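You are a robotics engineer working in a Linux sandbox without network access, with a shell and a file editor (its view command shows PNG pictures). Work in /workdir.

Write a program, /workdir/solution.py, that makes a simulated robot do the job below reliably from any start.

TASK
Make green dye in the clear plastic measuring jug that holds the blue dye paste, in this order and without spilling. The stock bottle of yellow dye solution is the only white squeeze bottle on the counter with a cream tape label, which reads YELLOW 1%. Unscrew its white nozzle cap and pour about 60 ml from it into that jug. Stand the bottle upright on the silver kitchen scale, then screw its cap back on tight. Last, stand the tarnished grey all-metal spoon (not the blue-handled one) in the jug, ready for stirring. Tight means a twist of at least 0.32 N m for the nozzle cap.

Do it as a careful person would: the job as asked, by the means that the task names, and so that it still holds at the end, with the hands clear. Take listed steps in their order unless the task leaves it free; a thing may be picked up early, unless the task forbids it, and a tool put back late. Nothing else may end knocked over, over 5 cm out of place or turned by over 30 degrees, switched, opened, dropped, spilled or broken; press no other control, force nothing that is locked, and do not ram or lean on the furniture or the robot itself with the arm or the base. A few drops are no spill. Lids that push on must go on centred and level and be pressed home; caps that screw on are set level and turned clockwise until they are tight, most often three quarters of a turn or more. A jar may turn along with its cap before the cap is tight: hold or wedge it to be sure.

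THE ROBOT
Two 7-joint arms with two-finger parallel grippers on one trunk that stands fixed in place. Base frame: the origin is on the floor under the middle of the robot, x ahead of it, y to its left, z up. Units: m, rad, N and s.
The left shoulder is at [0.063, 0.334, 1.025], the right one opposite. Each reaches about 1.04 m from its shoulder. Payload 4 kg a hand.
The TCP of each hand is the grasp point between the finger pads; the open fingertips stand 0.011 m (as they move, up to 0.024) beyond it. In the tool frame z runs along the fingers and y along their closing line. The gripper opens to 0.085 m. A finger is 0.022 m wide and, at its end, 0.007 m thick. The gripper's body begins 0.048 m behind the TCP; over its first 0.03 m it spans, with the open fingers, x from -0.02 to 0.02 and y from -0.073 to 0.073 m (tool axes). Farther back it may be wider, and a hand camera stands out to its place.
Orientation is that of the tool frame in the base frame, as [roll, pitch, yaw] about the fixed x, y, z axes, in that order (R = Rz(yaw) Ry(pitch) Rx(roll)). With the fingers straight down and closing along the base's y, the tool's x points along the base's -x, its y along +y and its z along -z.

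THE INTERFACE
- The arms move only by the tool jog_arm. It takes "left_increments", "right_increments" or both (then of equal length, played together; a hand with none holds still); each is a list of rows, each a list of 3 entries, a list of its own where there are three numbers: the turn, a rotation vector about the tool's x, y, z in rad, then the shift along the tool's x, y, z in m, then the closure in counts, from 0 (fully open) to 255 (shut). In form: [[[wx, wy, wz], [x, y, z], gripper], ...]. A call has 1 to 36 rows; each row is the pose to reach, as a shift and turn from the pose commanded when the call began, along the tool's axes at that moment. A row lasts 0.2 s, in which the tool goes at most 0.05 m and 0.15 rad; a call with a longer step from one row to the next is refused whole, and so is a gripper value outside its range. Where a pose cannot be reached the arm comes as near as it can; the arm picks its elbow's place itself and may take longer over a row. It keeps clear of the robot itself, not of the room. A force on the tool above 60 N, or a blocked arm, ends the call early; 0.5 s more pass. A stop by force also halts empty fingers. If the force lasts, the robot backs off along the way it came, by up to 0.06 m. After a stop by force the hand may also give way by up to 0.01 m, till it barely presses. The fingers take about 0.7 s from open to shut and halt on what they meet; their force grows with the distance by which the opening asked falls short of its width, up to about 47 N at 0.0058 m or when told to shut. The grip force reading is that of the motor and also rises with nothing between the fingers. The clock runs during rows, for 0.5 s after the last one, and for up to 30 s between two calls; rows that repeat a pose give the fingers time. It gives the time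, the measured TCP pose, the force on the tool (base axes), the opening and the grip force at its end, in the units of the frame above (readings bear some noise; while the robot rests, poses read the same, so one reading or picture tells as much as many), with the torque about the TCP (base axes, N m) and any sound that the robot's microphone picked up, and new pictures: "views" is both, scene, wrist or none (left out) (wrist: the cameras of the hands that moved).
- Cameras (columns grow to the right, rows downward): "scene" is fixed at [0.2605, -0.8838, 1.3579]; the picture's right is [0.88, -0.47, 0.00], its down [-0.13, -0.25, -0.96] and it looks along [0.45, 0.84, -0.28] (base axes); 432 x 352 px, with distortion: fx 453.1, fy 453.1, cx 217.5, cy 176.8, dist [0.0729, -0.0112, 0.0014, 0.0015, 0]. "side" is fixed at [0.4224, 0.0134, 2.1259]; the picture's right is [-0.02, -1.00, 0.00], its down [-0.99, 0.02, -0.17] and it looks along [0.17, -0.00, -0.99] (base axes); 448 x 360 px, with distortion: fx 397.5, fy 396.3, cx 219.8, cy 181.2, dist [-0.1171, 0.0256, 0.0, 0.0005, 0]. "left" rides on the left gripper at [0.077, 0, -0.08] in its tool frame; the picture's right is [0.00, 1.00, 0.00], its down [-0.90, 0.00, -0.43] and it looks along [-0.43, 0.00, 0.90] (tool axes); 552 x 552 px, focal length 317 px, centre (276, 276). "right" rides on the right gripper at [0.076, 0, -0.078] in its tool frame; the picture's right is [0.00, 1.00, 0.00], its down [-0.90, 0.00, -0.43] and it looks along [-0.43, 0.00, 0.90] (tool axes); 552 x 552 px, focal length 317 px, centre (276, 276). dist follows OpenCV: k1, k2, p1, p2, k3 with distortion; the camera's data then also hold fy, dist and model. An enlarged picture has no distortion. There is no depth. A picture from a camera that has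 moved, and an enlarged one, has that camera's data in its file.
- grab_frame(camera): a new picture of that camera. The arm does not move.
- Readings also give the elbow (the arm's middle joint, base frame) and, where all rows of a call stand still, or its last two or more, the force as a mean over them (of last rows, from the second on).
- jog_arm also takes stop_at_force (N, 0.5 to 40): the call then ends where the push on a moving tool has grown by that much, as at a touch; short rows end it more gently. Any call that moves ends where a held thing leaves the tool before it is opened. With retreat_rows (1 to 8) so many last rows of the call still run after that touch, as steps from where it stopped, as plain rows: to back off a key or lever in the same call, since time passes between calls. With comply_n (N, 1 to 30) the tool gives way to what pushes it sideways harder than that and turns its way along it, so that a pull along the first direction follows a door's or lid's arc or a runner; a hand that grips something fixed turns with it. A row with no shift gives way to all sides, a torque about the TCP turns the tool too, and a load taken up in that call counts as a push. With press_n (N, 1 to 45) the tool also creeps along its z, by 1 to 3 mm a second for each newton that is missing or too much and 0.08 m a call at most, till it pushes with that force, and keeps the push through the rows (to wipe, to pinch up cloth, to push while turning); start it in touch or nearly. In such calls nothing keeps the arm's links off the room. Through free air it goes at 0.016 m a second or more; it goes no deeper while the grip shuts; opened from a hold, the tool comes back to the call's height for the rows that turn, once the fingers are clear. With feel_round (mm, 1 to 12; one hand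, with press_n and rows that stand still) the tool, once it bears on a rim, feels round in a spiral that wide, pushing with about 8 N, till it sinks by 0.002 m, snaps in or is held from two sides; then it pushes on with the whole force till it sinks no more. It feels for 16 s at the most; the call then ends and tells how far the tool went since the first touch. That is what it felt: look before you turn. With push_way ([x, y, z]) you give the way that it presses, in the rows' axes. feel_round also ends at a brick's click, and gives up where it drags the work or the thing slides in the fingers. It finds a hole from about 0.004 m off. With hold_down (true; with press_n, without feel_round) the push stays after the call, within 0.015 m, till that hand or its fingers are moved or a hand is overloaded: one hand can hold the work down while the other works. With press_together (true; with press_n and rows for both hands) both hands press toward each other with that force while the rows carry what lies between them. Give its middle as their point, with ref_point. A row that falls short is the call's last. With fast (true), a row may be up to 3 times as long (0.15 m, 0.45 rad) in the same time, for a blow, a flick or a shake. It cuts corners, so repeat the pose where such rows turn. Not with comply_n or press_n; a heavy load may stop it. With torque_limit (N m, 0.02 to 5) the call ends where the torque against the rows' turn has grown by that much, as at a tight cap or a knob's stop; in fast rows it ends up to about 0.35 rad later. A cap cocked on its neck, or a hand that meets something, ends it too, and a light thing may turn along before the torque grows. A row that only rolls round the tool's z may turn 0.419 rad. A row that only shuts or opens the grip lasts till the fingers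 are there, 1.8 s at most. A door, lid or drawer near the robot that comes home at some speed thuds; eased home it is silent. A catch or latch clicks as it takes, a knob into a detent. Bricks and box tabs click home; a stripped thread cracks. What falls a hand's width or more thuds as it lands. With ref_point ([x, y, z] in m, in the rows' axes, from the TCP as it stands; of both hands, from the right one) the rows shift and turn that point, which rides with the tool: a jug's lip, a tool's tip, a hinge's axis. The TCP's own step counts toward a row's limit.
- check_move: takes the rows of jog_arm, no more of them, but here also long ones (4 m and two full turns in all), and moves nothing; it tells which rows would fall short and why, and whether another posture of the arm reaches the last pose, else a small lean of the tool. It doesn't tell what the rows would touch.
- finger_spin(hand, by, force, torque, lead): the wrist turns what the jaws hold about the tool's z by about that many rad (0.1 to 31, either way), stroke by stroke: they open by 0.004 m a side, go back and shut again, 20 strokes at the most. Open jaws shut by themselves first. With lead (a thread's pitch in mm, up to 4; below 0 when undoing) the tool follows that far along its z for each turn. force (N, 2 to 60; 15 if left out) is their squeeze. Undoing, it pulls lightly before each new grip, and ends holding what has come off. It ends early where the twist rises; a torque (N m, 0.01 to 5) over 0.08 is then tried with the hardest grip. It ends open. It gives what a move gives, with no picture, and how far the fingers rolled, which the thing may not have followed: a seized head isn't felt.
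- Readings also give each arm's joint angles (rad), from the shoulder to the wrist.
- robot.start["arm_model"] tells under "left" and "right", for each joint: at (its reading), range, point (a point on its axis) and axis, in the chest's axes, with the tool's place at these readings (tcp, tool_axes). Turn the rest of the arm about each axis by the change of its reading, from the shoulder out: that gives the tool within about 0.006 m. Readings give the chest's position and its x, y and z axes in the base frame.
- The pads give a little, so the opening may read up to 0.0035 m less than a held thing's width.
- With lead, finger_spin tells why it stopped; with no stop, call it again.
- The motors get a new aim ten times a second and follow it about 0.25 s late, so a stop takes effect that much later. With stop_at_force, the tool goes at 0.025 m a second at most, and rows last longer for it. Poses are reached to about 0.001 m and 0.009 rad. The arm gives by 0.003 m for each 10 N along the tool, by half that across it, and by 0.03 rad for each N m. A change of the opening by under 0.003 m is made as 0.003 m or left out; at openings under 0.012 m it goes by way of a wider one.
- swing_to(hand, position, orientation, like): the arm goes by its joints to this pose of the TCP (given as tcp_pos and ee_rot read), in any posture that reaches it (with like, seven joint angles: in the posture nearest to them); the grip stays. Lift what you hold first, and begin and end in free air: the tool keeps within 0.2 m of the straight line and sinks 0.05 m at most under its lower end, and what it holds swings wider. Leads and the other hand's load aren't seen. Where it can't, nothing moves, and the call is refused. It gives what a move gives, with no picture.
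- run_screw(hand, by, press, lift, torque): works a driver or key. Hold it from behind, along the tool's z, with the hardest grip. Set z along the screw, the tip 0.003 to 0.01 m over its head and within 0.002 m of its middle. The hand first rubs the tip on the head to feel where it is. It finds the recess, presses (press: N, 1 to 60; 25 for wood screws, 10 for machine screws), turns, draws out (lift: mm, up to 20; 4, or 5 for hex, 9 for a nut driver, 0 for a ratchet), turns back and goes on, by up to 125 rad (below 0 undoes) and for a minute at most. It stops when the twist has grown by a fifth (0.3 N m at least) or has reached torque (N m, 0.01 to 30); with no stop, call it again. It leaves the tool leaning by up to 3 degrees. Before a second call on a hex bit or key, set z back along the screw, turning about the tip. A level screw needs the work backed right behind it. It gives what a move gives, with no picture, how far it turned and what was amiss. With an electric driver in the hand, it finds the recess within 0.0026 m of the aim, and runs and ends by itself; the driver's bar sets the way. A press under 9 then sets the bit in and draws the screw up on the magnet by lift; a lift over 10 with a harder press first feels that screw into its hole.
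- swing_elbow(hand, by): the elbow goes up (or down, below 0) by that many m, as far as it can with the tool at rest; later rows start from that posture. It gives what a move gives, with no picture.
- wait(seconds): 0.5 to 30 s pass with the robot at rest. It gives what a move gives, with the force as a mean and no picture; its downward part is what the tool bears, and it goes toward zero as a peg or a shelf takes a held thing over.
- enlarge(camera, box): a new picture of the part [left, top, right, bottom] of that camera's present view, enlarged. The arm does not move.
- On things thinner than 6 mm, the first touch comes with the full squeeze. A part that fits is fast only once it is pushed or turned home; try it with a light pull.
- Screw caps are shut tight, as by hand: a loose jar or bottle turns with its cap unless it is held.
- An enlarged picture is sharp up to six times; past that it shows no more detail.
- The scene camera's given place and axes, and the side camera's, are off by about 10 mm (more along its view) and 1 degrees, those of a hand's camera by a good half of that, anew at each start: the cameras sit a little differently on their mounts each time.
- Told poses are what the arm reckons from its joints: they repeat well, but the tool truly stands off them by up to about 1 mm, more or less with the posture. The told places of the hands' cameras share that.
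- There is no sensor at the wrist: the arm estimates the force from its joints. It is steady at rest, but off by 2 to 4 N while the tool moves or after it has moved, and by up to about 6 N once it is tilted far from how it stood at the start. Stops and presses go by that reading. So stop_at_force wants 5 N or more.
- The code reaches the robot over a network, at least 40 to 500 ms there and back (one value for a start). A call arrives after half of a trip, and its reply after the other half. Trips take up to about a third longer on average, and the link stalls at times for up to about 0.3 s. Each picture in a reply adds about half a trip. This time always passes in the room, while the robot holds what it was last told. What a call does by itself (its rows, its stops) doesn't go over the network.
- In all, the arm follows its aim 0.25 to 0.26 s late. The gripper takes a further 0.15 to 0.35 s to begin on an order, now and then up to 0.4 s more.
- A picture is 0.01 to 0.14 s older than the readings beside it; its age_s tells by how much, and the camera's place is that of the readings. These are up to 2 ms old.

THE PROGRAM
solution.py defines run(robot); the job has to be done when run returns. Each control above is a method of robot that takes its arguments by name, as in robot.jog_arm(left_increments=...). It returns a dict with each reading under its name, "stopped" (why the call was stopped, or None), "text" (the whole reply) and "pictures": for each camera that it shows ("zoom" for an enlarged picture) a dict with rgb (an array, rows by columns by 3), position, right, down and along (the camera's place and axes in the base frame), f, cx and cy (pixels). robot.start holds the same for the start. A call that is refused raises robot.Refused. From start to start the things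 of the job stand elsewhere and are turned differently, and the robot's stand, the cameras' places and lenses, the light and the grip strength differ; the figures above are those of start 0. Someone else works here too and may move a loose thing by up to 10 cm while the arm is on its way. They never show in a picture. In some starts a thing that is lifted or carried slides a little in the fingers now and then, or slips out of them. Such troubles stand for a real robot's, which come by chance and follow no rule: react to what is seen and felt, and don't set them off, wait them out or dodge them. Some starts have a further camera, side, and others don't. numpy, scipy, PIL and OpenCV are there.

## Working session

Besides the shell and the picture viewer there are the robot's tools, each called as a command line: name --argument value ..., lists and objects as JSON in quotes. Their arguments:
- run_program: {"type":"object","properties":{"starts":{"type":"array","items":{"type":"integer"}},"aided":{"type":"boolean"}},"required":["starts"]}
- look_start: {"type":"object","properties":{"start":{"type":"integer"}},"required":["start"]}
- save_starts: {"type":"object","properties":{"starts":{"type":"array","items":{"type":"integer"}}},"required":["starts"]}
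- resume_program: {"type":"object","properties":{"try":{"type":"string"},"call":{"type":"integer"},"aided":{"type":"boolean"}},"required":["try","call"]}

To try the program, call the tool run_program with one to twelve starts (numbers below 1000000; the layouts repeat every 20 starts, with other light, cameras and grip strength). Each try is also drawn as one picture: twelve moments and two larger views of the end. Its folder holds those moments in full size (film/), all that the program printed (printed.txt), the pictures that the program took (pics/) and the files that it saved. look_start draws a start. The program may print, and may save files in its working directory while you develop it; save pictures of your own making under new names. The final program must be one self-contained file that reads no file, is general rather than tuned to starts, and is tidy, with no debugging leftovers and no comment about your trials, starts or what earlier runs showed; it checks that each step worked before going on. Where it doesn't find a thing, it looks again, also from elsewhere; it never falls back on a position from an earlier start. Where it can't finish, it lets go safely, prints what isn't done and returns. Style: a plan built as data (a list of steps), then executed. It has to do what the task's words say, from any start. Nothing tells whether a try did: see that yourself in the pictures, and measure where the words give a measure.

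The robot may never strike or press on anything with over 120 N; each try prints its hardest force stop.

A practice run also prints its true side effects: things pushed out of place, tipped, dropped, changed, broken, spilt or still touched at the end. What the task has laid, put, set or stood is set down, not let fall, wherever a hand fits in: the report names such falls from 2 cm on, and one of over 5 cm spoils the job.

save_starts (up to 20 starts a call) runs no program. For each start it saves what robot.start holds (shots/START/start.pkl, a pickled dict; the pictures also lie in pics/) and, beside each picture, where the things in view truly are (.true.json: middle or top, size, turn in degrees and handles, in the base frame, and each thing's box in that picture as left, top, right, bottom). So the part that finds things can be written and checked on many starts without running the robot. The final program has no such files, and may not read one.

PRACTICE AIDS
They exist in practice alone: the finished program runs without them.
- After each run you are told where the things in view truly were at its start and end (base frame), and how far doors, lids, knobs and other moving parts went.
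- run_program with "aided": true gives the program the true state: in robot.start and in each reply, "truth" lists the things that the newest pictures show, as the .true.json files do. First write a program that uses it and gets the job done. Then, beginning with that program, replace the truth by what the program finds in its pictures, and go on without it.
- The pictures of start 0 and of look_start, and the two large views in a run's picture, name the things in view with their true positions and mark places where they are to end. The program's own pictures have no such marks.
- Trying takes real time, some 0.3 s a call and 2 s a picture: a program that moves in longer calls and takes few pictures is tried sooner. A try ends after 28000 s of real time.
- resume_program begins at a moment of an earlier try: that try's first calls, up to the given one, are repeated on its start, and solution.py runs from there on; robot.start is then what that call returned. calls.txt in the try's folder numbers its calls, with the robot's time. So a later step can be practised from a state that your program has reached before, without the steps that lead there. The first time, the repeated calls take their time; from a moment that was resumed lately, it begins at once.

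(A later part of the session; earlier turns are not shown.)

```bash
cd /workdir/dev; sed -n 1,420p part1.py
```

```text
"""Make green dye: uncap the yellow stock, pour 60 ml into the jug, recap the bottle on the scale,
and stand the grey spoon in the jug.

The left hand holds, pours and places the bottle and fetches the spoon; the right hand works the cap.
Everything is found by fitting outlines to the edges in the hand cameras' pictures.
"""
import math
from math import radians

import cv2
import numpy as np
from scipy.spatial.transform import Rotation

UP = np.array([0.0, 0.0, 1.0])
COUNTER = 0.90                                  # height of the work top
WORK_AREA = np.array([[0.46, -0.62, COUNTER], [0.98, 0.70, COUNTER]])       # corners of the part that is searched
CAMERA_IN_TOOL = np.array([0.077, 0.0, -0.08])

BOTTLE_RADIUS = 0.0253
NECK_RADIUS, NECK_TOP = 0.0162, 0.1615
LABEL_SPAN = (0.062, 0.090)
GRIP_HEIGHT = 0.086
CAP_RADIUS, CAP_HEIGHT, CAP_SEAT = 0.019, 0.0135, 0.164     # the seat is the height of its top when tight
JUG_RADIUS, JUG_HEIGHT = 0.0552, 0.111
SCALE_HEIGHT = 0.018


class Trouble(Exception):
    """A step cannot be finished."""


class Slipped(Trouble):
    """A thing has left the fingers, or has slid too far in them."""

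    def __init__(self, thing):
        super().__init__(f"the {thing} has slipped")
        self.thing = thing


# ---------------------------------------------------------------- geometry

def pose(position, rotation=np.eye(3)):
    frame = np.eye(4)
    frame[:3, :3], frame[:3, 3] = rotation, position
    return frame


def poses(rows):
    """Frames for rows of a shift and a rotation vector."""
    rows = np.reshape(rows, (-1, 6))
    frames = np.tile(np.eye(4), (len(rows), 1, 1))
    frames[:, :3, 3], frames[:, :3, :3] = rows[:, :3], Rotation.from_rotvec(rows[:, 3:]).as_matrix()
    return frames


def turn(vector):
    return Rotation.from_rotvec(vector).as_matrix()


def turn_between(a, b):
    """Rotation vector, in the base axes, that takes frame a's axes to frame b's."""
    return Rotation.from_matrix(b[:3, :3] @ a[:3, :3].T).as_rotvec()


def roll_pitch_yaw(frame):
    yaw = math.atan2(frame[1, 0], frame[0, 0])
    rest = turn(-UP * yaw) @ frame[:3, :3]
    return [math.atan2(-rest[1, 2], rest[1, 1]), math.atan2(-rest[2, 0], rest[0, 0]), yaw]


def shifted(frame, shift):
    return pose(frame[:3, 3] + shift, frame[:3, :3])


def at_height(frame, height):
    return shifted(frame, UP * (height - frame[2, 3]))


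def backed(frame, distance):
    return shifted(frame, -frame[:3, 2] * distance)


def drawn_in(frame):
    """The frame moved to high over the counter's front edge."""
    x, y, z = frame[:3, 3]
    return pose([min(x, 0.48), y, max(z, COUNTER + 0.28)], frame[:3, :3])


def turned(frame, vector, about):
    return pose(about + turn(vector) @ (frame[:3, 3] - about), turn(vector) @ frame[:3, :3])


def place(frame, point):
    return np.asarray(point) @ frame[:3, :3].T + frame[:3, 3]


def heading(azimuth):
    return np.array([math.cos(azimuth), math.sin(azimuth), 0.0])


def bearing(vector):
    return math.atan2(vector[1], vector[0])


def aim(azimuth, dip, roll=0.0):
    """Tool axes with z at this azimuth and dip, the camera on top before the roll."""
    z = heading(azimuth) * math.cos(dip) - UP * math.sin(dip)
    x = heading(azimuth) * math.sin(dip) + UP * math.cos(dip)
    return np.column_stack([x, np.cross(z, x), z]) @ turn(UP * roll)


def lean(frame):
    return math.acos(min(1.0, frame[2, 2]))


def apart(a, b):
    return float(np.linalg.norm(a[:3, 3] - b[:3, 3]))


def vantage(target, azimuth, dip, distance, roll=0.0):
    """Tool pose whose camera sees the target clear of the fingers (angles in degrees)."""
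    sight = aim(radians(azimuth), radians(dip), radians(roll))
    axes = sight @ turn([0, radians(13), 0])
    return pose(np.asarray(target) - distance * sight[:, 2] - axes @ CAMERA_IN_TOOL, axes)


# ---------------------------------------------------------------- pictures

def lookup(image, uv):
    flat = np.asarray(uv, np.float32).reshape(-1, 2)
    padded = np.resize(flat, (-(-len(flat) // 1024), 1024, 2))
    values = cv2.remap(image, padded, None, cv2.INTER_LINEAR)
    return values.reshape(-1, image.shape[2])[:len(flat)].reshape(*np.shape(uv)[:-1], -1)


def edge_field(image, free):
    """Contrast-normalised edges as doubled-angle vectors, with the mask as a third layer."""
    smooth = cv2.GaussianBlur(image, (0, 0), 0.8)
    gx, gy = (cv2.Sobel(smooth, -1, dx, 1 - dx) / 8 for dx in (1, 0))
    energy = (gx * gx + gy * gy).mean(2)
    grain = 3 * float(np.median(energy[free > 0.5])) if free.max() > 0.5 else 0.0
    weight = free / (cv2.GaussianBlur(energy, (0, 0), 3) + grain + 0.5)
    return np.dstack([(gx * gx - gy * gy).mean(2) * weight, 2 * (gx * gy).mean(2) * weight, free])


class Shot:
    """A picture from a hand camera, with the camera's pose."""

    def __init__(self, picture, hand, mount, hide_fingers=True):
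        self.hand = hand
        self.rgb = np.asarray(picture["rgb"], np.float32)
        self.focal = picture["f"]
        self.centre = np.array([picture["cx"], picture["cy"]]) - 0.5
        axes = np.column_stack([picture["right"], picture["down"], picture["along"]])
        self.told = pose(picture["position"], Rotation.from_matrix(axes).as_matrix())
        self.pose = self.told @ mount
        rows, columns = np.indices(self.rgb.shape[:2])
        across, down = (columns - self.centre[0]) / self.focal, (rows - self.centre[1]) / self.focal
        fingers = (down > 0.70) | ((down > 0.12) & (abs(across) > 0.26))
        self.free = np.float32(~fingers if hide_fingers else np.ones_like(fingers))
        self.fields = {}

    def project(self, points):
        local = (points - self.pose[:3, 3]) @ self.pose[:3, :3]
        return local[..., :2] / np.maximum(local[..., 2:], 1e-3) * self.focal + self.centre

    def colours(self, points):
        """Red, green, blue and whether the point is in view."""
        return lookup(np.dstack([self.rgb, self.free]), self.project(points))

    def edges(self, blur):
        if 0 not in self.fields:
            self.fields[0] = edge_field(self.rgb, self.free)
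        if blur not in self.fields:
            self.fields[blur] = cv2.GaussianBlur(self.fields[0], (0, 0), blur)
        return self.fields[blur]


def matched_rays(shots):
    """Rays to features that two pictures share: both pictures' numbers and both rays."""
    found = []
    for shot in shots:
        grey = cv2.cvtColor(np.uint8(shot.rgb), cv2.COLOR_RGB2GRAY)
        sift = cv2.SIFT_create(1500, contrastThreshold=0.02, enable_precise_upscale=True)
        points, looks = sift.detectAndCompute(grey, np.uint8(shot.free))
        if len(points) < 2:
            raise Trouble(f"the {shot.hand} camera shows nothing")
        rays = np.c_[(cv2.KeyPoint_convert(points) - shot.centre) / shot.focal, np.ones(len(points))]
        found.append((rays / np.linalg.norm(rays, axis=1)[:, None], np.sqrt(looks / looks.sum(1)[:, None])))
    pairs = []
    for i, (rays_i, looks_i) in enumerate(found):
        for j, (rays_j, looks_j) in enumerate(found[:i]):
            unlike = 1 - looks_i @ looks_j.T
            best, rows = np.argsort(unlike, axis=1)[:, :2], np.arange(len(unlike))
            sure = unlike[rows, best[:, 0]] < 0.64 * unlike[rows, best[:, 1]]
            sure &= unlike.argmin(0)[best[:, 0]] == rows
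            pairs.append(np.c_[np.tile([i, j], (sure.sum(), 1)), rays_i[sure], rays_j[best[sure, 0]]])
    return np.vstack(pairs)


def ray_misses(cameras, pairs):
    """By what angle each pair of rays misses, and how far from either camera they meet."""
    first, second = cameras[pairs[:, 0].astype(int)], cameras[pairs[:, 1].astype(int)]
    a = np.einsum("nij,nj->ni", first[:, :3, :3], pairs[:, 2:5])
    b = np.einsum("nij,nj->ni", second[:, :3, :3], pairs[:, 5:8])
    base, normal = second[:, :3, 3] - first[:, :3, 3], np.cross(a, b)
    sine = np.linalg.norm(normal, axis=1) + 1e-9
    ranges = np.array([(np.cross(base, ray) * normal).sum(1) / sine ** 2 for ray in (b, a)])
    return (normal * base).sum(1) / sine / np.hypot(*ranges), ranges


def calibrate(shots):
    """How each hand camera truly sits on its mount, from features seen from several poses."""
    told = np.array([shot.told for shot in shots])
    side = np.array([shot.hand == "right" for shot in shots], int)
    pairs = matched_rays(shots)
    miss, ranges = ray_misses(told, pairs)
    pairs = pairs[(abs(miss) < 0.04) & (ranges.min(0) > 0.15) & (ranges.max(0) < 2)]
    spread = np.r_[np.tile([0.006] * 3 + [0.008] * 3, 2), np.tile([0.0006] * 3 + [0.0015] * 3, len(shots))]

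    def cameras(x):
        frames = poses(x * spread)
        return told @ frames[2:] @ frames[side]

    def misses(x):
        return ray_misses(cameras(x), pairs)[0]

    x = np.zeros(len(spread))
    for tolerance in (0.01, 0.005, 0.003, 0.002, 0.0015, 0.0015, 0.0015, 0.0015):
        miss = misses(x)
        slope = np.array([(misses(x + 1e-3 * unit) - miss) / 1e-3 for unit in np.eye(len(x))]).T
        weight = (tolerance / (tolerance ** 2 + miss ** 2)) ** 2
        x -= np.linalg.solve(slope.T @ (slope * weight[:, None]) + np.eye(len(x)), slope.T @ (weight * miss) + x)
    for shot, camera in zip(shots, cameras(x)):
        shot.pose = camera
    return dict(zip(("left", "right"), poses(x * spread))), int((abs(misses(x)) < 0.003).sum())


# ---------------------------------------------------------------- outlines

def lathed(sides=(), rings=()):
    """Outline of a round thing. Sides are (r, z) to (r, z) with a count; rings are r, z, two angles
    from the line to the eye, and a count. The outline maps eyes to edge points and directions."""
    rows = [[r0 + (r1 - r0) * t, z0 + (z1 - z0) * t, 0, side, r1 - r0, z1 - z0, 0]
            for (r0, z0), (r1, z1), count in sides for t in (np.arange(count) + 0.5) / count for side in (-1, 1)]
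    rows += [[r, z, radians(first + (last - first) * t), 0, 0, 0, 1]
             for r, z, first, last, count in rings for t in (np.arange(count) + 0.5) / count]
    r, z, angle, side, outward, upward, around = np.float32(rows).T
    flare = outward / (upward + around)

    def outline(eyes):
        reach = np.hypot(eyes[:, :1], eyes[:, 1:2]) + 1e-6
        grazing = (r + flare * (eyes[:, 2:] - z)) / reach
        at = np.arctan2(eyes[:, 1:2], eyes[:, :1]) + angle + side * np.arccos(np.clip(grazing, -1, 1))
        cos, sin = np.cos(at), np.sin(at)
        ways = np.stack([outward * cos - around * sin, outward * sin + around * cos, upward + 0 * at], -1)
        shows = (side == 0) | (abs(grazing) < 0.8)      # a cone seen from above has no sides
        return np.stack([r * cos, r * sin, z + 0 * at], -1), ways * shows[..., None]
    return outline


def drawn(*loops, step=0.005):
    """Outline made of closed loops of (x, y, z) corners."""
    points, ways = [], []
    for loop in loops:
        for a, b in zip(loop, np.roll(loop, -1, 0)):
            count = max(1, round(np.linalg.norm(b - a) / step))
            points += [a + (b - a) * (k + 0.5) / count for k in range(count)]
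            ways += [b - a] * count
    return lambda eyes: (np.float32([points]), np.float32([ways]))


def moved_by(outline, shift):
    def shifted_outline(eyes):
        points, ways = outline(eyes - np.float32(shift))
        return points + np.float32(shift), ways
    return shifted_outline


def rounded(x, y, z, half_x, half_y, corner):
    return np.array([[x + math.copysign(half_x - corner, math.cos(q + 0.8)) + corner * math.cos(q + a),
                      y + math.copysign(half_y - corner, math.sin(q + 0.8)) + corner * math.sin(q + a), z]
                     for q in np.arange(4) * math.pi / 2 for a in np.linspace(0, math.pi / 2, 4)])


def mirrored(half):
    half = np.array(half) / 1000
    return np.vstack([half, half[::-1] * [1, -1, 1]])


STANDING_BOTTLE = lathed(
    sides=[((BOTTLE_RADIUS, 0.005), (BOTTLE_RADIUS, 0.137), 14), ((CAP_RADIUS, 0.152), (CAP_RADIUS, 0.163), 2),
           ((0.0046, 0.166), (0.0022, 0.184), 3)],
    rings=[(0.0248, 0.001, -75, 75, 10), (0.0186, CAP_SEAT, -180, 180, 14)])
HELD_BOTTLE = lathed(
    sides=[((BOTTLE_RADIUS, 0.020), (BOTTLE_RADIUS, 0.060), 5), ((BOTTLE_RADIUS, 0.100), (BOTTLE_RADIUS, 0.137), 12),
           ((BOTTLE_RADIUS, 0.1385), (0.0240, 0.1423), 3), ((0.0240, 0.1423), (0.0180, 0.1458), 4),
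           ((NECK_RADIUS, 0.151), (NECK_RADIUS, 0.161), 4)],
    rings=[(NECK_RADIUS, NECK_TOP, -75, 75, 10), (NECK_RADIUS, NECK_TOP, 105, 255, 10), (0.0177, 0.1484, -75, 75, 8)])
OPEN_BOTTLE = lathed(
    sides=[((BOTTLE_RADIUS, 0.005), (BOTTLE_RADIUS, 0.137), 14), ((NECK_RADIUS, 0.151), (NECK_RADIUS, 0.161), 2)],
    rings=[(0.0248, 0.001, -75, 75, 10), (0.0155, NECK_TOP, -180, 180, 12)])
OPEN_NECK = lathed(rings=[(0.0145, NECK_TOP, -110, 110, 24), (BOTTLE_RADIUS, 0.139, -180, 180, 36)])
CAP_FROM_SIDE = lathed(
    sides=[((CAP_RADIUS, -0.012), (CAP_RADIUS, -0.0015), 8), ((0.0046, 0.002), (0.0030, 0.013), 5)],
    rings=[(0.0184, -CAP_HEIGHT, -70, 70, 10), (0.0180, 0.0, -70, 70, 10)])
CAP_FROM_ABOVE = lathed(rings=[(0.0188, -0.002, -180, 180, 40), (0.0047, 0.0015, -180, 180, 12), (0.0022, 0.021, -180, 180, 12)])
JUG = lathed(rings=[(JUG_RADIUS - 0.0014, JUG_HEIGHT, -180, 180, 30), (JUG_RADIUS + 0.0014, JUG_HEIGHT, -174, 186, 30),
                    (0.0395, 0.004, -180, 180, 30)])
SPOUT = drawn(np.array([[0.0463, -0.030, JUG_HEIGHT], [0.066, 0, JUG_HEIGHT], [0.0463, 0.030, JUG_HEIGHT],
                        [0.0635, 0, JUG_HEIGHT]]), step=0.004)
SCALE = drawn(rounded(-0.018, 0, SCALE_HEIGHT, 0.1095, 0.084, 0.018),          # plate, about the pan's middle
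              rounded(-0.103, 0, SCALE_HEIGHT, 0.012, 0.030, 0.0005)[::4],     # display
              rounded(-0.104, -0.055, SCALE_HEIGHT, 0.0096, 0.0096, 0.0095), step=0.008)
SPOON_SIDE = [(-94, 6, 1), (-83, 9, 2), (-35, 6.2, 6), (12, 4, 8), (26, 4.4, 6), (35, 8, 3), (41, 14.5, 2),
              (50, 18.3, 2), (61, 19.5, 2), (72, 18, 2), (82, 14, 2), (89, 8.5, 2), (93, 2.5, 2)]    # mm
SPOON, SPOON_BOWL = drawn(mirrored(SPOON_SIDE)), drawn(mirrored(SPOON_SIDE[5:]))


def edge_hits(shot, outline, frames, blur):
    """For each frame and outline point: how well an edge lies along it, and whether it is in view."""
    camera = np.float32(np.linalg.inv(frames) @ shot.pose)
    points, ways = outline(camera[:, :3, 3])
    points, ways = (points - camera[:, None, :3, 3]) @ camera[:, :3, :3], ways @ camera[:, :3, :3]
    flat = points[..., :2] / np.maximum(points[..., 2:], 1e-3)
    tx, ty = np.moveaxis(ways[..., :2] - flat * ways[..., 2:], -1, 0)
    field = lookup(shot.edges(blur), flat * np.float32(shot.focal) + np.float32(shot.centre))
    return (field[..., 0] * (ty * ty - tx * tx) - field[..., 1] * 2 * tx * ty) / (tx * tx + ty * ty + 1e-12), field[..., 2]


def support(shots, outline, frames, blur):
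    total = seen = 0
    for shot in shots:
        hits, in_view = edge_hits(shot, outline, frames, blur)
        total, seen = total + hits.mean(1), seen + in_view.mean(1)
    return total / (np.maximum(seen, 0.7) + 0.1 * (len(shots) - 1))


def share(shots, outline, frame):
    """The share of the outline that lies on edges."""
    hits, in_view = np.hstack([np.array(edge_hits(shot, outline, frame[None], 1.0))[:, 0] for shot in shots])
    return float((hits > 0.6).sum() / max(in_view.sum(), 0.7 * len(hits) / len(shots)))


def fit(shots, outline, start, spread, blur=3.0, stiffness=0.0):
    """Best frame near the start, and its share. The spread is the doubt in shift and turn along
    the start's axes; the stiffness keeps what the pictures leave open at the start."""
    random = np.random.default_rng(0)
    spread = np.array(spread, float)
    mean, root = np.zeros(6), np.eye(6)
    count = 100 * np.count_nonzero(spread)
    for width in np.round(np.r_[np.geomspace(blur, 0.8, 7), [0.8] * 5] * 2) / 2:
        tries = (mean + random.standard_normal((count, 6)) @ root.T) * (spread > 0)
        worth = support(shots, outline, start @ poses(tries * spread), width) - stiffness * (tries ** 2).sum(1)
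        best = tries[np.argsort(-worth)[:count // 8]]
        root = np.linalg.cholesky((best - mean).T @ (best - mean) / len(best) * 1.3 + 1e-6 * np.eye(6))
        mean = best.mean(0)
    frame = start @ poses(mean * spread)[0]
    return frame, share(shots, outline, frame)


def around(centre, reach):
    """Corners of the part of the work area within this reach, at the centre's height."""
    corners = np.clip([np.subtract(centre, reach), np.add(centre, reach)], *WORK_AREA)
    return np.c_[corners[:, :2], [centre[2]] * 2]


def level_grid(area, step):
    x, y = np.meshgrid(np.arange(*area[:, 0], step), np.arange(*area[:, 1], step))
    return np.dstack([x, y, np.full_like(x, area[0, 2])])


def peaks(worth, reach, count):
    top = worth >= cv2.dilate(np.float32(worth), np.ones((reach, reach)))
    return sorted(zip(*np.nonzero(top)), key=lambda cell: -worth[cell])[:count]


def round_things(shots, outline, area, count):
    """Likely places of an upright round thing, each with its share of edges."""
    grid = level_grid(area, 0.005)
    worth = np.float32([support(shots, outline, poses(np.c_[rows.reshape(-1, 3), 0 * rows.reshape(-1, 3)]), 2.5)
                        for rows in grid])
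    return [fit(shots, outline, pose(grid[cell]), [0.004, 0.004, 0, 0, 0, 0], 2.5) for cell in peaks(worth, 7, count)]


def flat_things(shots, outline, area, count, step=0.002):
    """Likely poses of a flat thing, from the pictures laid onto its plane."""
    (points,), (ways,) = outline(None)
    grid = level_grid(area + [[-0.13, -0.13, points[:, 2].mean()], [0.13, 0.13, 0]], step)
    views = [shot.colours(grid) for shot in shots]
    field = sum(edge_field(view[..., :3], cv2.erode(np.floor(view[..., 3] + 0.01), np.ones((5, 5)))) for view in views)
    field = cv2.GaussianBlur(field[..., :2] / np.maximum(field[..., 2:], 1), (0, 0), 1.2)
    half = int(np.linalg.norm(points, axis=1).max() / step) + 2
    yaws, worth = np.radians(np.arange(0, 360, 4)), []
    for yaw in yaws:
        columns, rows = np.rint(points @ turn(UP * yaw).T / step).astype(int).T[:2] + half
        angle = 2 * (np.arctan2(ways[:, 1], ways[:, 0]) + yaw)
        kernel = np.zeros((2, 2 * half + 1, 2 * half + 1), np.float32)
        kernel[:, rows, columns] = -np.cos(angle), -np.sin(angle)
        worth.append(sum(cv2.filter2D(field[..., k], -1, kernel[k], borderType=cv2.BORDER_CONSTANT) for k in (0, 1)))
    best = np.argmax(worth, axis=0)
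    starts = [pose([*grid[cell][:2], COUNTER], turn(UP * yaws[best[cell]])) for cell in peaks(np.max(worth, 0), 9, count)]
    return [fit(shots, outline, start, [0.003, 0.003, 0, 0, 0, 0.04], 2.0) for start in starts]


# ---------------------------------------------------------------- telling things apart

def blueness(shots, points):
    """How much bluer than red and green these points look at their bluest, as a log ratio."""
    best = -1.0
    for shot in shots:
        seen = shot.colours(points)
        seen = seen[seen[:, 3] > 0.99]
        if len(seen) > len(points) / 2:
            best = max(best, float(np.median(np.log((seen[:, 2] + 8) / (seen[:, :2].mean(1) + 8)))))
    return best


def label_width(shots, bottle):
    """The widest arc of cream tape, in degrees, that any picture shows on this bottle."""
```

```bash
cd /workdir/dev; sed -n 420,600p part1.py; cat wrap.py
```

```text
    """The widest arc of cream tape, in degrees, that any picture shows on this bottle."""
    widest = 0
    for shot in shots:
        angles = bearing(shot.pose[:3, 3] - bottle[:3, 3]) + np.radians(np.arange(-70, 71, 5))
        ring = bottle[:3, 3] + 0.0245 * np.c_[np.cos(angles), np.sin(angles), 0 * angles]
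        yellow, clear = [], True
        for low, high in ((0.030, 0.052), (LABEL_SPAN[0] + 0.003, LABEL_SPAN[1] - 0.003), (0.100, 0.122)):
            seen = shot.colours(ring + np.linspace(low, high, 9)[:, None, None] * UP)
            yellow.append(np.median(np.log((seen[..., :2].mean(-1) + 8) / (seen[..., 2] + 8)), axis=0))
            clear &= seen[..., 3].min(0) > 0.99
        widest = max(widest, 5 * int((clear & (yellow[1] - np.maximum(yellow[0], yellow[2]) > 0.1)).sum()))
    return widest


def is_stock_bottle(shots, frame):
    return label_width(shots, frame) >= 15


def is_paste_jug(shots, frame):
    """Its bottom is far darker than the counter around it."""
    ring = np.array([heading(angle) for angle in np.arange(24) * math.pi / 12])
    for shot in shots:
        inside, outside = (shot.colours(frame[:3, 3] + radius * ring + 0.004 * UP) for radius in (0.022, 0.075))
        if inside[:, 3].min() > 0.99 and np.median(inside[:, 1]) < 0.7 * np.percentile(outside[:, 1], 75):
            return True
    return False


def is_scale(shots, frame):
    return abs(bearing(frame[:3, 0])) < math.pi / 2      # its display faces the user


def is_grey_spoon(shots, frame):
    handle = place(frame, np.linspace([-0.085, 0, 0.004], [0, 0, 0.006], 12))
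    return share(shots, SPOON_BOWL, frame) > 0.4 and blueness(shots, handle) < 0.3


class Kind:
    """How one thing on the counter is found: its outline, the least share, a test and views of it."""

    def __init__(self, name, outline, search, least, test, height, views):
        self.name, self.outline, self.search, self.least, self.test = name, outline, search, least, test
        self.height, self.views = height, views

    def among(self, shots, area, count):
        found = sorted(self.search(shots, self.outline, area, count), key=lambda pair: -pair[1])
        return next((frame for frame, part in found if part >= self.least and self.test(shots, frame)), None)

    def near(self, shots, frame, leniency):
        yaw = 0.04 if self.search is flat_things else 0.0
        frame, part = fit(shots, self.outline, frame, [0.003, 0.003, 0, 0, 0, yaw], 4.0)
        report(f"  {self.name} near {frame[:2, 3].round(4)} {part:.2f}")
        return frame if part >= self.least - leniency else None


# views are hand, azimuth, dip and distance
BOTTLE_VIEWS = [("left", -30, 45, 0.42), ("left", -85, 48, 0.42), ("right", 70, 48, 0.42), ("right", 10, 45, 0.42)]
BOTTLE_KIND = Kind("bottle", STANDING_BOTTLE, round_things, 0.5, is_stock_bottle, 0.06, BOTTLE_VIEWS)
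OPEN_BOTTLE_KIND = Kind("bottle", OPEN_BOTTLE, round_things, 0.5, is_stock_bottle, 0.06, BOTTLE_VIEWS)
JUG_KIND = Kind("jug", JUG, round_things, 0.45, is_paste_jug, 0.05,
                [("right", 55, 45, 0.42), ("right", 30, 55, 0.42), ("right", 70, 50, 0.46)])
SCALE_KIND = Kind("scale", SCALE, flat_things, 0.55, is_scale, 0.02,
                  [("right", 30, 55, 0.42), ("right", 5, 60, 0.40), ("right", 50, 55, 0.44)])
SPOON_KIND = Kind("spoon", SPOON, flat_things, 0.5, is_grey_spoon, 0.0,
                  [("left", 0, 70, 0.40), ("left", -35, 68, 0.40), ("left", 35, 68, 0.40)])


def spout_turned(shots, jug):
    """The jug's frame with x toward its spout."""
    frames = pose(jug[:3, 3]) @ poses([[0, 0, 0, 0, 0, yaw] for yaw in np.radians(np.arange(0, 360, 3))])
    return frames[np.argmax(support(shots, SPOUT, frames, 1.0))]


def with_marks(shot, bottle):
    """The held bottle's outline, with the clearest edges that this picture shows on its label and its neck."""
    grey = cv2.GaussianBlur(shot.rgb.mean(2), (0, 0), 0.8)
    slopes = np.dstack([cv2.Sobel(grey, -1, dx, 1 - dx) / 8 for dx in (1, 0)])
    angles = bearing(place(np.linalg.inv(bottle), shot.pose[:3, 3])) + np.radians(np.arange(-54, 55, 6))
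    marks = []
    for low, high, least, count in ((LABEL_SPAN[0] - 0.004, LABEL_SPAN[1] + 0.004, 8, 30), (0.136, 0.1625, 1.5, 80)):
        angle, z = np.meshgrid(angles, np.arange(low, high, 0.0002))
        radius = np.interp(z, [0.1385, 0.1423, 0.1458, 0.150], [BOTTLE_RADIUS, 0.024, 0.018, NECK_RADIUS])
        points = np.dstack([radius * np.cos(angle), radius * np.sin(angle), z])
        slope = lookup(slopes, shot.project(place(bottle, points)))
        steep = abs(slope[..., 1])
        crests = zip(*np.nonzero((steep >= cv2.dilate(steep, np.ones((7, 1)))) & (steep > least)))
        marks += [(points[cell], np.array([-slope[cell][1], slope[cell][0], 0]) @ shot.pose[:3, :3].T @ bottle[:3, :3])
                  for cell in sorted(crests, key=lambda cell: -steep[cell])[:count]]
    marks = np.float32(marks).reshape(-1, 2, 3).swapaxes(0, 1)
    return lambda eyes: [np.hstack([own, np.tile(more, (len(eyes), 1, 1))]) for own, more in zip(HELD_BOTTLE(eyes), marks)]


def fit_at(shots, outline, start, point, spread, blur):
    """Like fit, for a thing that turns about this point of it."""
    frame, part = fit(shots, moved_by(outline, -point), start @ pose(point), spread, blur, 0.003)
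    return frame @ pose(-point), part


def bottle_between_fingers(shot, outline, expected, unslid):
    """The bottle as the left camera sees it, also where it has slid down and swung; None if unclear."""
    grip = UP * GRIP_HEIGHT
    starts = [unslid @ turned(pose(-UP * slide), [0, -min(6 * slide, 0.1), 0], grip)
              for slide in (0, 0.005, 0.010, 0.015, 0.020, 0.027, 0.035)]
    fits = [fit_at([shot], outline, start, grip, [0.002, 0.001, 0.002, 0.008, 0.03, 0.03], 3.0)
            for start in [expected, *starts]]
    seen, part = max(fits, key=lambda pair: pair[1])
    report(f"  bottle fits {[round(f[1], 2) for f in fits]}")
    return seen if part > 0.43 else None


def cap_gap(shot, bottle):
    """How far the cap stands above its seat, seen from the side; None if no cap shows."""
    gaps = np.arange(-0.0004, 0.012, 0.0002)
    worth = support([shot], CAP_FROM_SIDE, bottle @ poses([[0, 0, CAP_SEAT + gap, 0, 0, 0] for gap in gaps]), 1.0)
    report(f"  cap gap {gaps[np.argmax(worth)] * 1000:.1f} {worth.max():.2f}")
    return float(gaps[np.argmax(worth)]) if worth.max() > 0.3 else None


# ---------------------------------------------------------------- the liquid

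INNER_RADIUS, INNER_FLOOR = 0.0245, 0.002
POUR_LAG = radians(2.4)      # the flow dies away at this much less tilt than the shape alone gives
ML_PER_METRE = math.pi * INNER_RADIUS ** 2 * 1e6


def seen_volume(shot, bottle, least, most):
    """The ml in the upright bottle, from the far edge of the liquid's surface; None if unclear.
    The liquid is opaque, so its edge is the lowest one that is lighter above than below."""
    volumes = np.arange(least - 4, most + 4, 0.5)
    angles = bearing(bottle[:3, 3] - shot.pose[:3, 3]) + np.radians(np.arange(-48, 49, 1.5))
    arc = INNER_RADIUS * np.c_[np.cos(angles), np.sin(angles), 0 * angles]
    seen = shot.colours(place(bottle, (INNER_FLOOR + volumes[:, None] / ML_PER_METRE) * UP)[:, None] + arc)
    light = cv2.GaussianBlur(np.float32(np.log(seen[..., :3].mean(-1) + 8)), (0, 0), sigmaX=1.5, sigmaY=2.0)
    rise = light[8:] - light[:-8]
    rise = np.percentile(np.where(abs(rise) < 0.16, rise, 0), 35, axis=1)       # the label's edges are far harder
    rise -= np.median(rise)
    clear = max(0.015, 0.4 * rise.max())
    tops = [k for k in range(4, len(rise) - 4) if rise[k] >= clear and rise[k] == rise[k - 4:k + 5].max()]
    report(f"  level {[(float(volumes[k + 4].round(1)), round(float(rise[k]), 3)) for k in tops]} noise {np.median(abs(rise)):.4f}")
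    return float(volumes[tops[0] + 4]) if tops else None


def tilt_that_keeps(volume):
    """The tilt at which the open bottle holds just this many ml."""
    z = np.linspace(INNER_FLOOR, NECK_TOP, 320)
    radius = np.interp(z, [0.139, 0.146], [INNER_RADIUS, NECK_RADIUS - 0.001])
    tilts = np.radians(np.arange(100, 45, -0.25))
    surface = np.clip(((NECK_TOP - z) / np.tan(tilts)[:, None] - radius[-1]) / radius, -1, 1)
    areas = radius ** 2 * (np.arccos(-surface) + surface * np.sqrt(1 - surface ** 2))
    return float(np.interp(volume, areas.sum(1) * (z[1] - z[0]) * 1e6, tilts))


def report(text):
    print(text)

"""dev wrapper: logs every call, adds truth to reports"""
import sys,pickle,traceback,time; sys.path.insert(0,'/workdir/dev')
import numpy as np, cv2
import sol
np.set_printoptions(precision=4,suppress=True,linewidth=170)
PEEK=True
class Proxy:
    def __init__(s,robot): s._r=robot; s.start=robot.start; s.Refused=robot.Refused; s.log=[]; s.lines=[]; s.clock=0
    def __getattr__(s,name):
        f=getattr(s._r,name)
        def g(**kw):
            r=f(**kw); s.clock=r.get('clock',s.clock)
            k={a:b for a,b in r.items() if a!='pictures'}
            k['pictures']={c:{**{a:b for a,b in p.items() if a!='rgb'},'png':cv2.imencode('.png',np.asarray(p['rgb']))[1]} for c,p in (r.get('pictures') or {}).items()}
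            s.log.append((name,kw,k)); return r
        return g
def run(robot,main=None,quiet=False):
    p=Proxy(robot)
    def report(t):
        if not t: return
        line=f'{len(p.log):3d} {p.clock:5.0f}{t}'; p.lines.append(line)
        if not quiet: print(line)
    sol.report=report
    sol.print=lambda t:(p.lines.append(f'{len(p.log):3d} {p.clock:5.0f} == {t}'),print(f'== {t}') if not quiet or t.startswith(('stopped','done')) else None)
    def peek(job):
        c=job.right.look(); u=c.project(sol.place(job.places['scale'],[-0.103,0,0.018])); u=np.clip(u,50,500)
        p.enlarge(camera='right',box=[int(u[0]-45),int(u[1]-45),int(u[0]+45),int(u[1]+45)])
    if PEEK and not any(w=='peek' for w,_ in sol.PLAN): sol.PLAN.insert([f for _,f in sol.PLAN].index(sol.let_go_of_bottle)+1,('peek',peek))
    try: (main or sol.run)(p)
    except Exception: traceback.print_exc(file=sys.stdout)
    import resource; u=resource.getrusage(resource.RUSAGE_SELF); p.lines.append(f'rss {u.ru_maxrss//1024} MB cpu {u.ru_utime:.0f}')
    pickle.dump({'log':p.log,'lines':p.lines,'start':{k:v for k,v in robot.start.items() if k!='pictures'}},open('log.pkl','wb'))
    open('lines.txt','w').write('\n'.join(p.lines)+'\n')
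```

```bash
cd /workdir/dev; sed -n 1,450p part2.py
```

```text
# ---------------------------------------------------------------- the arms

OPEN, SHUT = 0, 255
WRIST_DOWN = [0, 0.2, 0, 1.6, 0, 0.9, 0]        # postures to start the search for joint angles from
WRIST_UP = [0.8, 0.6, 0, 1.8, -0.5, -0.8, 0.3]
WIDTHS = {"bottle": (0.044, 0.056), "cap": (0.033, 0.042), "spoon": (0.005, 0.022)}


class Arm:
    """One arm: its readings, the pose it was last told, what it holds, and its kinematics."""

    def __init__(self, robot, hand, both):
        self.robot, self.hand, self.both = robot, hand, both
        self.mount, self.grip = np.eye(4), OPEN
        self.load, self.held = None, None       # the name of what it holds, and its frame in the tool's
        self.sight_error = 0.0                  # how much too high the camera sees that thing
        self.read(robot.start)
        self.aimed = self.at
        model = robot.start["arm_model"][hand]
        chest = pose(robot.start["chest position"], np.transpose(robot.start["chest axes"]))
        self.zero, self.limits = np.array(model["at"]), np.transpose(model["range"])
        self.points, self.axes = place(chest, model["point"]), np.array(model["axis"]) @ chest[:3, :3].T
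        self.tool = chest @ pose(model["tcp"], Rotation.from_matrix(np.transpose(model["tool_axes"])).as_matrix())
        self.shoulder = self.points[1]

    def read(self, reply):
        def value(name):
            return np.array(reply[f"{self.hand}_{name}"])
        if f"{self.hand}_tcp_pos" in reply:
            self.at = pose(value("tcp_pos"), Rotation.from_euler("xyz", value("ee_rot")).as_matrix())
            self.width, self.squeeze, self.torque = value("grip_width"), value("finger_force"), value("ft_torque")
            self.joints = value("joint angles")

    def call(self, control, goal=None, **arguments):
        """Calls the robot, takes in both arms' readings, and notices a thing that has slipped."""
        reply = getattr(self.robot, control)(**arguments)
        if goal is not None:
            self.aimed = goal
        for arm in self.both:
            arm.read(reply)
            if reply.get("stopped"):
                arm.aimed = arm.at
        report(reply.get("stopped") and f"  {self.hand} stopped: {reply['stopped']}")
        for arm in self.both:
            if arm.load and not arm.grips(*WIDTHS[arm.load]):
                raise arm.slip()
        return reply

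    def grips(self, least, most):
        return least < self.width < most and self.squeeze > 15

    def slip(self):
        thing, self.load = self.load, None
        return Slipped(thing)

    def chain(self, joints):
        """The tool's pose at these joint angles, and a point and the direction of each joint's axis."""
        moved, lines = np.eye(4), []
        for point, axis, change in zip(self.points, self.axes, joints - self.zero):
            lines.append((place(moved, point), moved[:3, :3] @ axis))
            spin = cv2.Rodrigues(axis * change)[0]
            moved = moved @ pose(point - spin @ point, spin)
        return moved @ self.tool, *np.transpose(lines, (1, 0, 2))

    def posture(self, frame, seed):
        """Joint angles that reach the frame with some room to spare, or None."""
        low, high = self.limits + [[0.05, 0.05, 0.05, 0.25, 0.05, 0.05, 0.05], [-0.05] * 7]
        joints = np.clip(np.array(seed, float), low, high)
        for _ in range(80):
            tool, points, axes = self.chain(joints)
            error = np.r_[frame[:3, 3] - tool[:3, 3], 0.3 * turn_between(tool, frame)]
            if np.linalg.norm(error) < 2e-4:
                return joints
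            slope = np.c_[np.cross(axes, tool[:3, 3] - points), 0.3 * axes].T
            for _ in range(2):
                change = slope.T @ np.linalg.solve(slope @ slope.T + 1e-4 * np.eye(6), error)
                slope[:, ((joints <= low) & (change < 0)) | ((joints >= high) & (change > 0))] = 0
            joints = np.clip(joints + change * min(1, 0.3 / (abs(change).max() + 1e-9)), low, high)
        return None

    def play(self, frames, **limit):
        """Goes through the frames, a row each. Tells whether the given force or torque limit ended it."""
        for first in range(0, len(frames), 36):
            part = frames[first:first + 36]
            steps = [np.linalg.inv(self.aimed) @ frame for frame in part]
            rows = [[Rotation.from_matrix(step[:3, :3]).as_rotvec().tolist(), step[:3, 3].tolist(), self.grip]
                    for step in steps]
            reply = self.call("jog_arm", part[-1], **{f"{self.hand}_increments": rows}, views="none", **limit)
            if reply["stopped"] and limit:
                return True
            if reply["stopped"]:
                raise self.slip() if self.load else Trouble(reply["stopped"])
        return False

    def go(self, *goals, step=0.035, spin=0.13, **limit):
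        """Goes to each goal in a straight line."""
        frames, start = [], self.aimed
        for goal in goals:
            shift, rotation = goal[:3, 3] - start[:3, 3], turn_between(start, goal)
            count = max(1, math.ceil(np.linalg.norm(shift) / step), math.ceil(np.linalg.norm(rotation) / spin))
            frames += [pose(start[:3, 3] + shift * k / count, turn(rotation * k / count) @ start[:3, :3])
                       for k in range(1, count + 1)]
            start = goal
        return self.play(frames, **limit)

    def travel(self, *goals, **pace):
        """Goes through free air, and makes sure of arriving."""
        for _ in range(3):
            self.go(*goals, **pace)
            if apart(self.at, goals[-1]) < 0.003 and np.linalg.norm(turn_between(self.at, goals[-1])) < 0.02:
                return
            report(f"  {self.hand} missed by {apart(self.at, goals[-1]):.4f} {np.linalg.norm(turn_between(self.at, goals[-1])):.3f}")
            self.aimed, goals = self.at, goals[-1:]
        raise Trouble(f"the {self.hand} hand cannot reach {goals[-1][:3, 3].round(2)}")

    def swing(self, frame, seed=WRIST_DOWN, splits=2):
        """Goes by the joints, in the posture nearest to the seed, in halves if need be. Tells whether it got there."""
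        joints = self.posture(frame, seed)
        if joints is None:
            return False
        try:
            return not self.call("swing_to", frame, hand=self.hand, position=frame[:3, 3].tolist(),
                                 orientation=roll_pitch_yaw(frame), like=joints.tolist())["stopped"]
        except self.robot.Refused as refusal:
            report(f"  {self.hand} swing refused {refusal}")
            between = (self.joints + joints) / 2
            halfway = pose((self.at[:3, 3] + frame[:3, 3]) / 2 + UP * 0.04, self.chain(between)[0][:3, :3])
            return splits > 0 and self.swing(halfway, between, splits - 1) and self.swing(frame, joints, splits - 1)

    def reach(self, frame, seed=WRIST_DOWN):
        """Goes to a far pose in free air, by the joints if it can."""
        if not self.swing(frame, seed):
            self.travel(frame)

    def grasp(self, thing, held):
        self.grip, self.load, self.held = SHUT, thing, held
        self.play([self.aimed])

    def release(self, grip):
        self.grip, self.load = grip, None
        self.play([self.aimed])

    def thing(self):
        """The frame of what it holds."""
        return self.at @ self.held

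    def carrying(self, frame):
        """The tool's pose that puts what it holds at this frame."""
        return frame @ np.linalg.inv(self.held)

    def rest(self, seconds):
        self.call("wait", seconds=seconds)

    def look(self, hide_fingers=True):
        picture = self.call("grab_frame", camera=self.hand)["pictures"][self.hand]
        return Shot(picture, self.hand, self.mount, hide_fingers)


class Job:
    """The two arms and what is known of the things."""

    def __init__(self, robot):
        arms = []
        arms += [Arm(robot, hand, arms) for hand in ("left", "right")]
        self.left, self.right = arms
        self.arms = {"left": self.left, "right": self.right}
        self.places = {}                # each thing's frame where it last stood or lay
        self.uncapped_at = None         # where the bottle stood when its cap came off
        self.bottle_in_view = None      # the gripped, standing bottle in the left camera's frame
        self.bottle_outline = HELD_BOTTLE
        self.screwed = THREAD           # how far the cap is turned onto the neck
        self.full = None                # the ml in the bottle before pouring
        self.poured = 0.0

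    def search(self, kind, centre, reach=0.16):
        """Looks for a thing from one place after another."""
        shots = []
        for hand, *view in kind.views:
            if self.arms[hand].swing(vantage(centre + UP * kind.height, *view)):
                shots.append(self.arms[hand].look())
                if self.found(kind, shots, around(centre, reach), 8):
                    return
        raise Trouble(f"the {kind.name} was not found")

    def found(self, kind, shots, area, count):
        frame = kind.among(shots, area, count)
        if frame is not None:
            self.places[kind.name] = spout_turned(shots, frame) if kind is JUG_KIND else frame
            report(f"  {kind.name} at {frame[:2, 3].round(4)} {math.degrees(bearing(self.places[kind.name][:3, 0])):.0f}")
        return frame is not None

    def still_there(self, kind, shot, leniency=0.0):
        """Refines a thing's place from a new picture. False if it has gone."""
        frame = kind.near([shot], self.places[kind.name], leniency)
        if frame is not None:
            self.places[kind.name] = frame
        return frame is not None

    def watch(self, kind):
        """Brings the right camera to bear on the jug or the scale."""
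        self.right.reach(vantage(self.places[kind.name][:3, 3] + UP * kind.height, *kind.views[0][1:]))

    def moved(self, kind):
        """Looks at the watched thing again; if it has been moved, finds it and says so."""
        shot, before = self.right.look(), self.places[kind.name]
        if not self.still_there(kind, shot) and not self.found(kind, [shot], around(before[:3, 3], 0.14), 4):
            self.search(kind, before[:3, 3])
        return apart(before, self.places[kind.name]) > 0.004


# ---------------------------------------------------------------- survey

SURVEY = [    # hand, target, azimuth, dip, distance, roll
    ("right", (0.68, -0.22, 0.94), 72, 52, 0.43, 0),
    ("right", (0.68, -0.22, 0.94), 40, 52, 0.45, -45),
    ("left", (0.68, -0.08, 0.94), -15, 45, 0.48, 0),
    ("left", (0.68, -0.08, 0.94), -35, 72, 0.38, 0),
    ("left", (0.68, -0.10, 0.94), -85, 50, 0.45, 0),
    ("left", (0.68, -0.08, 0.94), -55, 52, 0.45, 45),
    ("left", (0.62, 0.40, 0.90), -25, 68, 0.40, 0),
    ("right", (0.68, -0.22, 0.94), -35, 65, 0.40, 0),
    ("right", (0.68, -0.22, 0.94), 0, 45, 0.48, 0),
    ("right", (0.68, -0.26, 0.94), 25, 70, 0.38, 0),
]
ZONES = {BOTTLE_KIND: (0.70, -0.16), JUG_KIND: (0.62, -0.02), SCALE_KIND: (0.70, -0.35), SPOON_KIND: (0.62, 0.40)}


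def survey(job):
    shots = [job.arms[hand].look() for hand, *view in SURVEY if job.arms[hand].swing(vantage(*view))]
    mounts, agreeing = calibrate(shots)
    report(f"  {len(shots)} views, {agreeing} features, mounts {[(m[:3, 3] * 1000).round(1) for m in mounts.values()]}")
    if agreeing < 60:
        raise Trouble("the hand cameras could not be calibrated")
    for hand, mount in mounts.items():
        job.arms[hand].mount = mount
    for kind, centre in ZONES.items():
        if not job.found(kind, shots, WORK_AREA, 16 if kind is BOTTLE_KIND else 6):
            job.search(kind, np.r_[centre, COUNTER], 0.35)


# ---------------------------------------------------------------- the bottle in the left hand

BOTTLE_IN_HAND = pose([-GRIP_HEIGHT, 0, 0.003], [[0, 0, 1], [0, -1, 0], [1, 0, 0]])     # its x runs along the fingers
CARRY_HEIGHT = COUNTER + 0.15       # of the bottle's foot, well over the jug's rim


def upright(foot, azimuth):
    return pose(foot, turn(UP * azimuth))


def around_bottle(foot, azimuth, back=0.0):
    return upright(foot - heading(azimuth) * back, azimuth) @ np.linalg.inv(BOTTLE_IN_HAND)


def jug_outline(jug):
    """Points round the jug's rim, spout and handle."""
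    rim = [heading(angle) * (JUG_RADIUS + 0.002) for angle in np.arange(36) * math.pi / 18]
    return place(jug, rim + [[0.067, 0, 0], [-0.075, 0, 0], [-0.092, 0.01, 0], [-0.092, -0.01, 0]])


def free_azimuth(job, foot, liked):
    """The way from which the level left hand can get round a bottle here with most room."""
    jug = jug_outline(job.places["jug"])
    scale = place(job.places["scale"], SCALE(None)[0][0]) if foot[2] < COUNTER + 0.01 else np.zeros((1, 3))

    def room(azimuth, points, behind, half_width):
        back, side = -(points - foot) @ heading(azimuth), abs((points - foot) @ heading(azimuth + math.pi / 2))
        beside = (back > behind[0]) & (back < behind[-1])
        return np.min(side - np.interp(back, behind, half_width), where=beside, initial=0.03)

    def merit(azimuth):
        hand = room(azimuth, jug, [-0.04, -0.02, 0.01, 0.045, 0.22, 0.45], [0.035, 0.054, 0.057, 0.074, 0.074, 0.055])
        return min(hand, 0.015 + room(azimuth, scale, [0.08, 0.27], [0.02, 0.02])) - 0.015 * abs(azimuth - liked)

    for azimuth in sorted(np.radians(np.arange(-75, 46, 2.5)), key=merit, reverse=True):
        high = np.r_[foot[:2], CARRY_HEIGHT]
        ends = around_bottle(foot, azimuth), around_bottle(high, azimuth), around_bottle(high, azimuth, 0.10)
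        if merit(azimuth) > -0.015 and all(job.left.posture(end, WRIST_UP) is not None for end in ends):
            report(f"  approach {math.degrees(azimuth):.1f} merit {merit(azimuth):.3f}")
            return azimuth
    raise Trouble("the left hand has no room round the bottle")


def note_held_bottle(job, seen):
    left, grip = job.left, pose(UP * GRIP_HEIGHT)
    change = np.linalg.inv(left.at @ BOTTLE_IN_HAND @ grip) @ seen @ grip
    report(f"  held bottle {(change[:3, 3] * 1000).round(1)} {np.degrees(turn_between(np.eye(4), change)).round(1)}")
    swung = turn_between(np.eye(4), change) * [0, 1, 0]      # the flat pads let it swing one way only
    left.held = BOTTLE_IN_HAND @ grip @ pose(change[:3, 3] - UP * left.sight_error, turn(swung)) @ np.linalg.inv(grip)


def study_bottle(job):
    """Looks at the gripped bottle while it stands, to learn its marks and the camera's error in height."""
    left = job.left
    shot, height = left.look(hide_fingers=False), job.places["bottle"][2, 3]
    seen, part = fit_at([shot], HELD_BOTTLE, at_height(left.thing(), height), UP * GRIP_HEIGHT,
                        [0.0015, 0.001, 0.001, 0.008, 0.012, 0], 3.0)
    report(f"  standing bottle {part:.2f}")
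    left.sight_error = seen[2, 3] - height
    note_held_bottle(job, seen)
    job.bottle_in_view, job.bottle_outline = np.linalg.inv(shot.pose) @ seen, with_marks(shot, seen)


def see_held_bottle(job):
    """Measures how the lifted bottle sits in the left hand. Gives the picture and the bottle as seen in it."""
    left = job.left
    for _ in range(2):
        shot = left.look(hide_fingers=False)
        seen = bottle_between_fingers(shot, job.bottle_outline, left.thing(), left.at @ BOTTLE_IN_HAND)
        if seen is not None:
            note_held_bottle(job, seen)
            if slide(job) < 0.02:
                return shot, seen
    raise left.slip()


def slide(job):
    """How far the bottle has slid down in the fingers."""
    return np.linalg.inv(job.left.held)[2, 3] - GRIP_HEIGHT


def close_on_bottle(job, azimuth):
    left, foot = job.left, job.places["bottle"][:3, 3]
    job.places["bottle"] = upright(foot, azimuth)
    left.go(around_bottle(foot, azimuth), step=0.012)
    left.grasp("bottle", BOTTLE_IN_HAND)
    study_bottle(job)


def withdraw_left(job):
    back = backed(job.left.aimed, 0.09)
    job.left.travel(back, at_height(back, max(back[2, 3], COUNTER + 0.26)), step=0.025)


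def take_bottle(job):
    left, kind = job.left, BOTTLE_KIND if job.screwed > 0 else OPEN_BOTTLE_KIND
    for attempt in range(4):
        foot = job.places["bottle"][:3, 3]
        azimuth = free_azimuth(job, foot, radians(-10))
        job.watch(SCALE_KIND)
        left.reach(around_bottle(np.r_[foot[:2], CARRY_HEIGHT], azimuth, 0.10), WRIST_UP)
        for back in (0.10, 0.05):
            left.travel(around_bottle(job.places["bottle"][:3, 3], azimuth, back), step=0.015 + back / 6)
            if not job.still_there(kind, left.look(), 0.07 * attempt):
                break
        else:
            close_on_bottle(job, azimuth)
            return
        withdraw_left(job)
        job.search(kind, foot)
    raise Trouble("the bottle could not be gripped")


def carry_bottle(job, goal):
    """Lifts the bottle and takes it across till it hangs over the goal, checking the hold after each leg."""
    left = job.left
    for stage in (upright(left.thing()[:3, 3], bearing(left.thing()[:3, 0])), goal):
        left.travel(left.carrying(at_height(stage, CARRY_HEIGHT)), step=0.02, spin=0.08)
        see_held_bottle(job)


def put_bottle_back(job):
    """Stands the bottle where it last stood, by touch, however it hangs in the fingers, and lets go."""
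    left = job.left
    home = job.places["bottle"] @ np.linalg.inv(BOTTLE_IN_HAND)
    left.load = None
    if left.grips(0.025, 0.056) and apart(left.at, home) > 0.008:
        if apart(at_height(left.at, 0), at_height(home, 0)) > 0.015:
            high = at_height(left.aimed, COUNTER + 0.32)
            left.go(high, pose(high[:3, 3], home[:3, :3]), step=0.02, spin=0.08)
            job.watch(SCALE_KIND)
            left.travel(at_height(home, CARRY_HEIGHT + GRIP_HEIGHT), step=0.02)
        left.go(home, step=0.005, stop_at_force=10)
    left.release(OPEN)
    withdraw_left(job)


# ---------------------------------------------------------------- the cap in the right hand

CAP_DIP = radians(60)
CAP_IN_HAND = 0.0123        # the cap's top lies this far beyond the TCP
CAP_RELEASE = 90
LEAD = 0.0039               # rise of the cap in a turn
THREAD = radians(450)       # its turn from loose to tight
TIGHT = 0.6                 # N m, well over the 0.32 asked, as the arm only estimates it


def around_cap(top, azimuth):
    axes = aim(azimuth, CAP_DIP)
    return pose(top - CAP_IN_HAND * axes[:, 2], axes)


def stroke_span(job):
    """Azimuths between which the right hand can swing round the held bottle's cap, or None."""
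    top = place(job.left.thing(), UP * CAP_SEAT)
    middle = bearing(top - job.right.shoulder)
    for half in np.radians([48, 40, 30]):
        span = (middle - half, middle + half)
        ends = [backed(around_cap(top + UP * 0.03, azimuth), back) for azimuth in span for back in (0, 0.08)]
        if all(job.right.posture(end, WRIST_DOWN) is not None for end in ends):
            return span
    return None


def stroke(job, seat, angle, lead, pace=radians(6.5), **limit):
    """Turns the right hand about the upright line through the cap."""
    count = math.ceil(abs(angle) / pace)
    return job.right.play([shifted(turned(job.right.aimed, UP * part, seat), UP * lead * part / math.tau)
                           for part in np.arange(1, count + 1) * angle / count], **limit)


def see_held_cap(job):
    """Measures how the cap sits in the right hand. Gives the picture."""
    right = job.right
    for doubt in (1.0, 2.5):
        shot = right.look(hide_fingers=False)
        seen, part = fit([shot], CAP_FROM_ABOVE, right.thing(), np.multiply([0.002, 0.002, 0.002, 0.05, 0.05, 0], doubt),
                         4.0 * doubt ** 0.5, 0.01)
        report(f"  held cap {((np.linalg.inv(right.thing()) @ seen)[:3, 3] * 1000).round(1)} {np.degrees(turn_between(right.thing(), seen)).round(1)} {part:.2f}")
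        if part > 0.55:
            right.held = np.linalg.inv(right.at) @ seen @ pose(-UP * right.sight_error)
            break
    return shot


def gauge_cap(job):
    """Looks at the cap, gripped at a known height, and so learns the camera's error in height."""
    right = job.right
    height, right.sight_error = right.thing()[2, 3], 0.0
    see_held_cap(job)
    right.sight_error = right.thing()[2, 3] - height
    right.held = right.held @ pose(-UP * right.sight_error)


def grip_cap(job, seat, azimuth):
    top = seat + UP * LEAD * np.clip(THREAD - job.screwed, 0, THREAD + 1) / math.tau
    job.right.go(around_cap(top, azimuth), step=0.012)
    job.right.grasp("cap", np.linalg.inv(around_cap(top, azimuth)) @ upright(top, azimuth))


def leave_cap(job):
    """Lets go of the cap and takes the right hand up and away."""
    job.right.release(CAP_RELEASE)
    lifted = shifted(job.right.aimed, UP * 0.025)
    job.right.travel(lifted, backed(lifted, 0.09), step=0.02)


def cap_lifts_off(job):
    """Pulls gently: a cap that is still on lifts the bottle and the left hand with it."""
```

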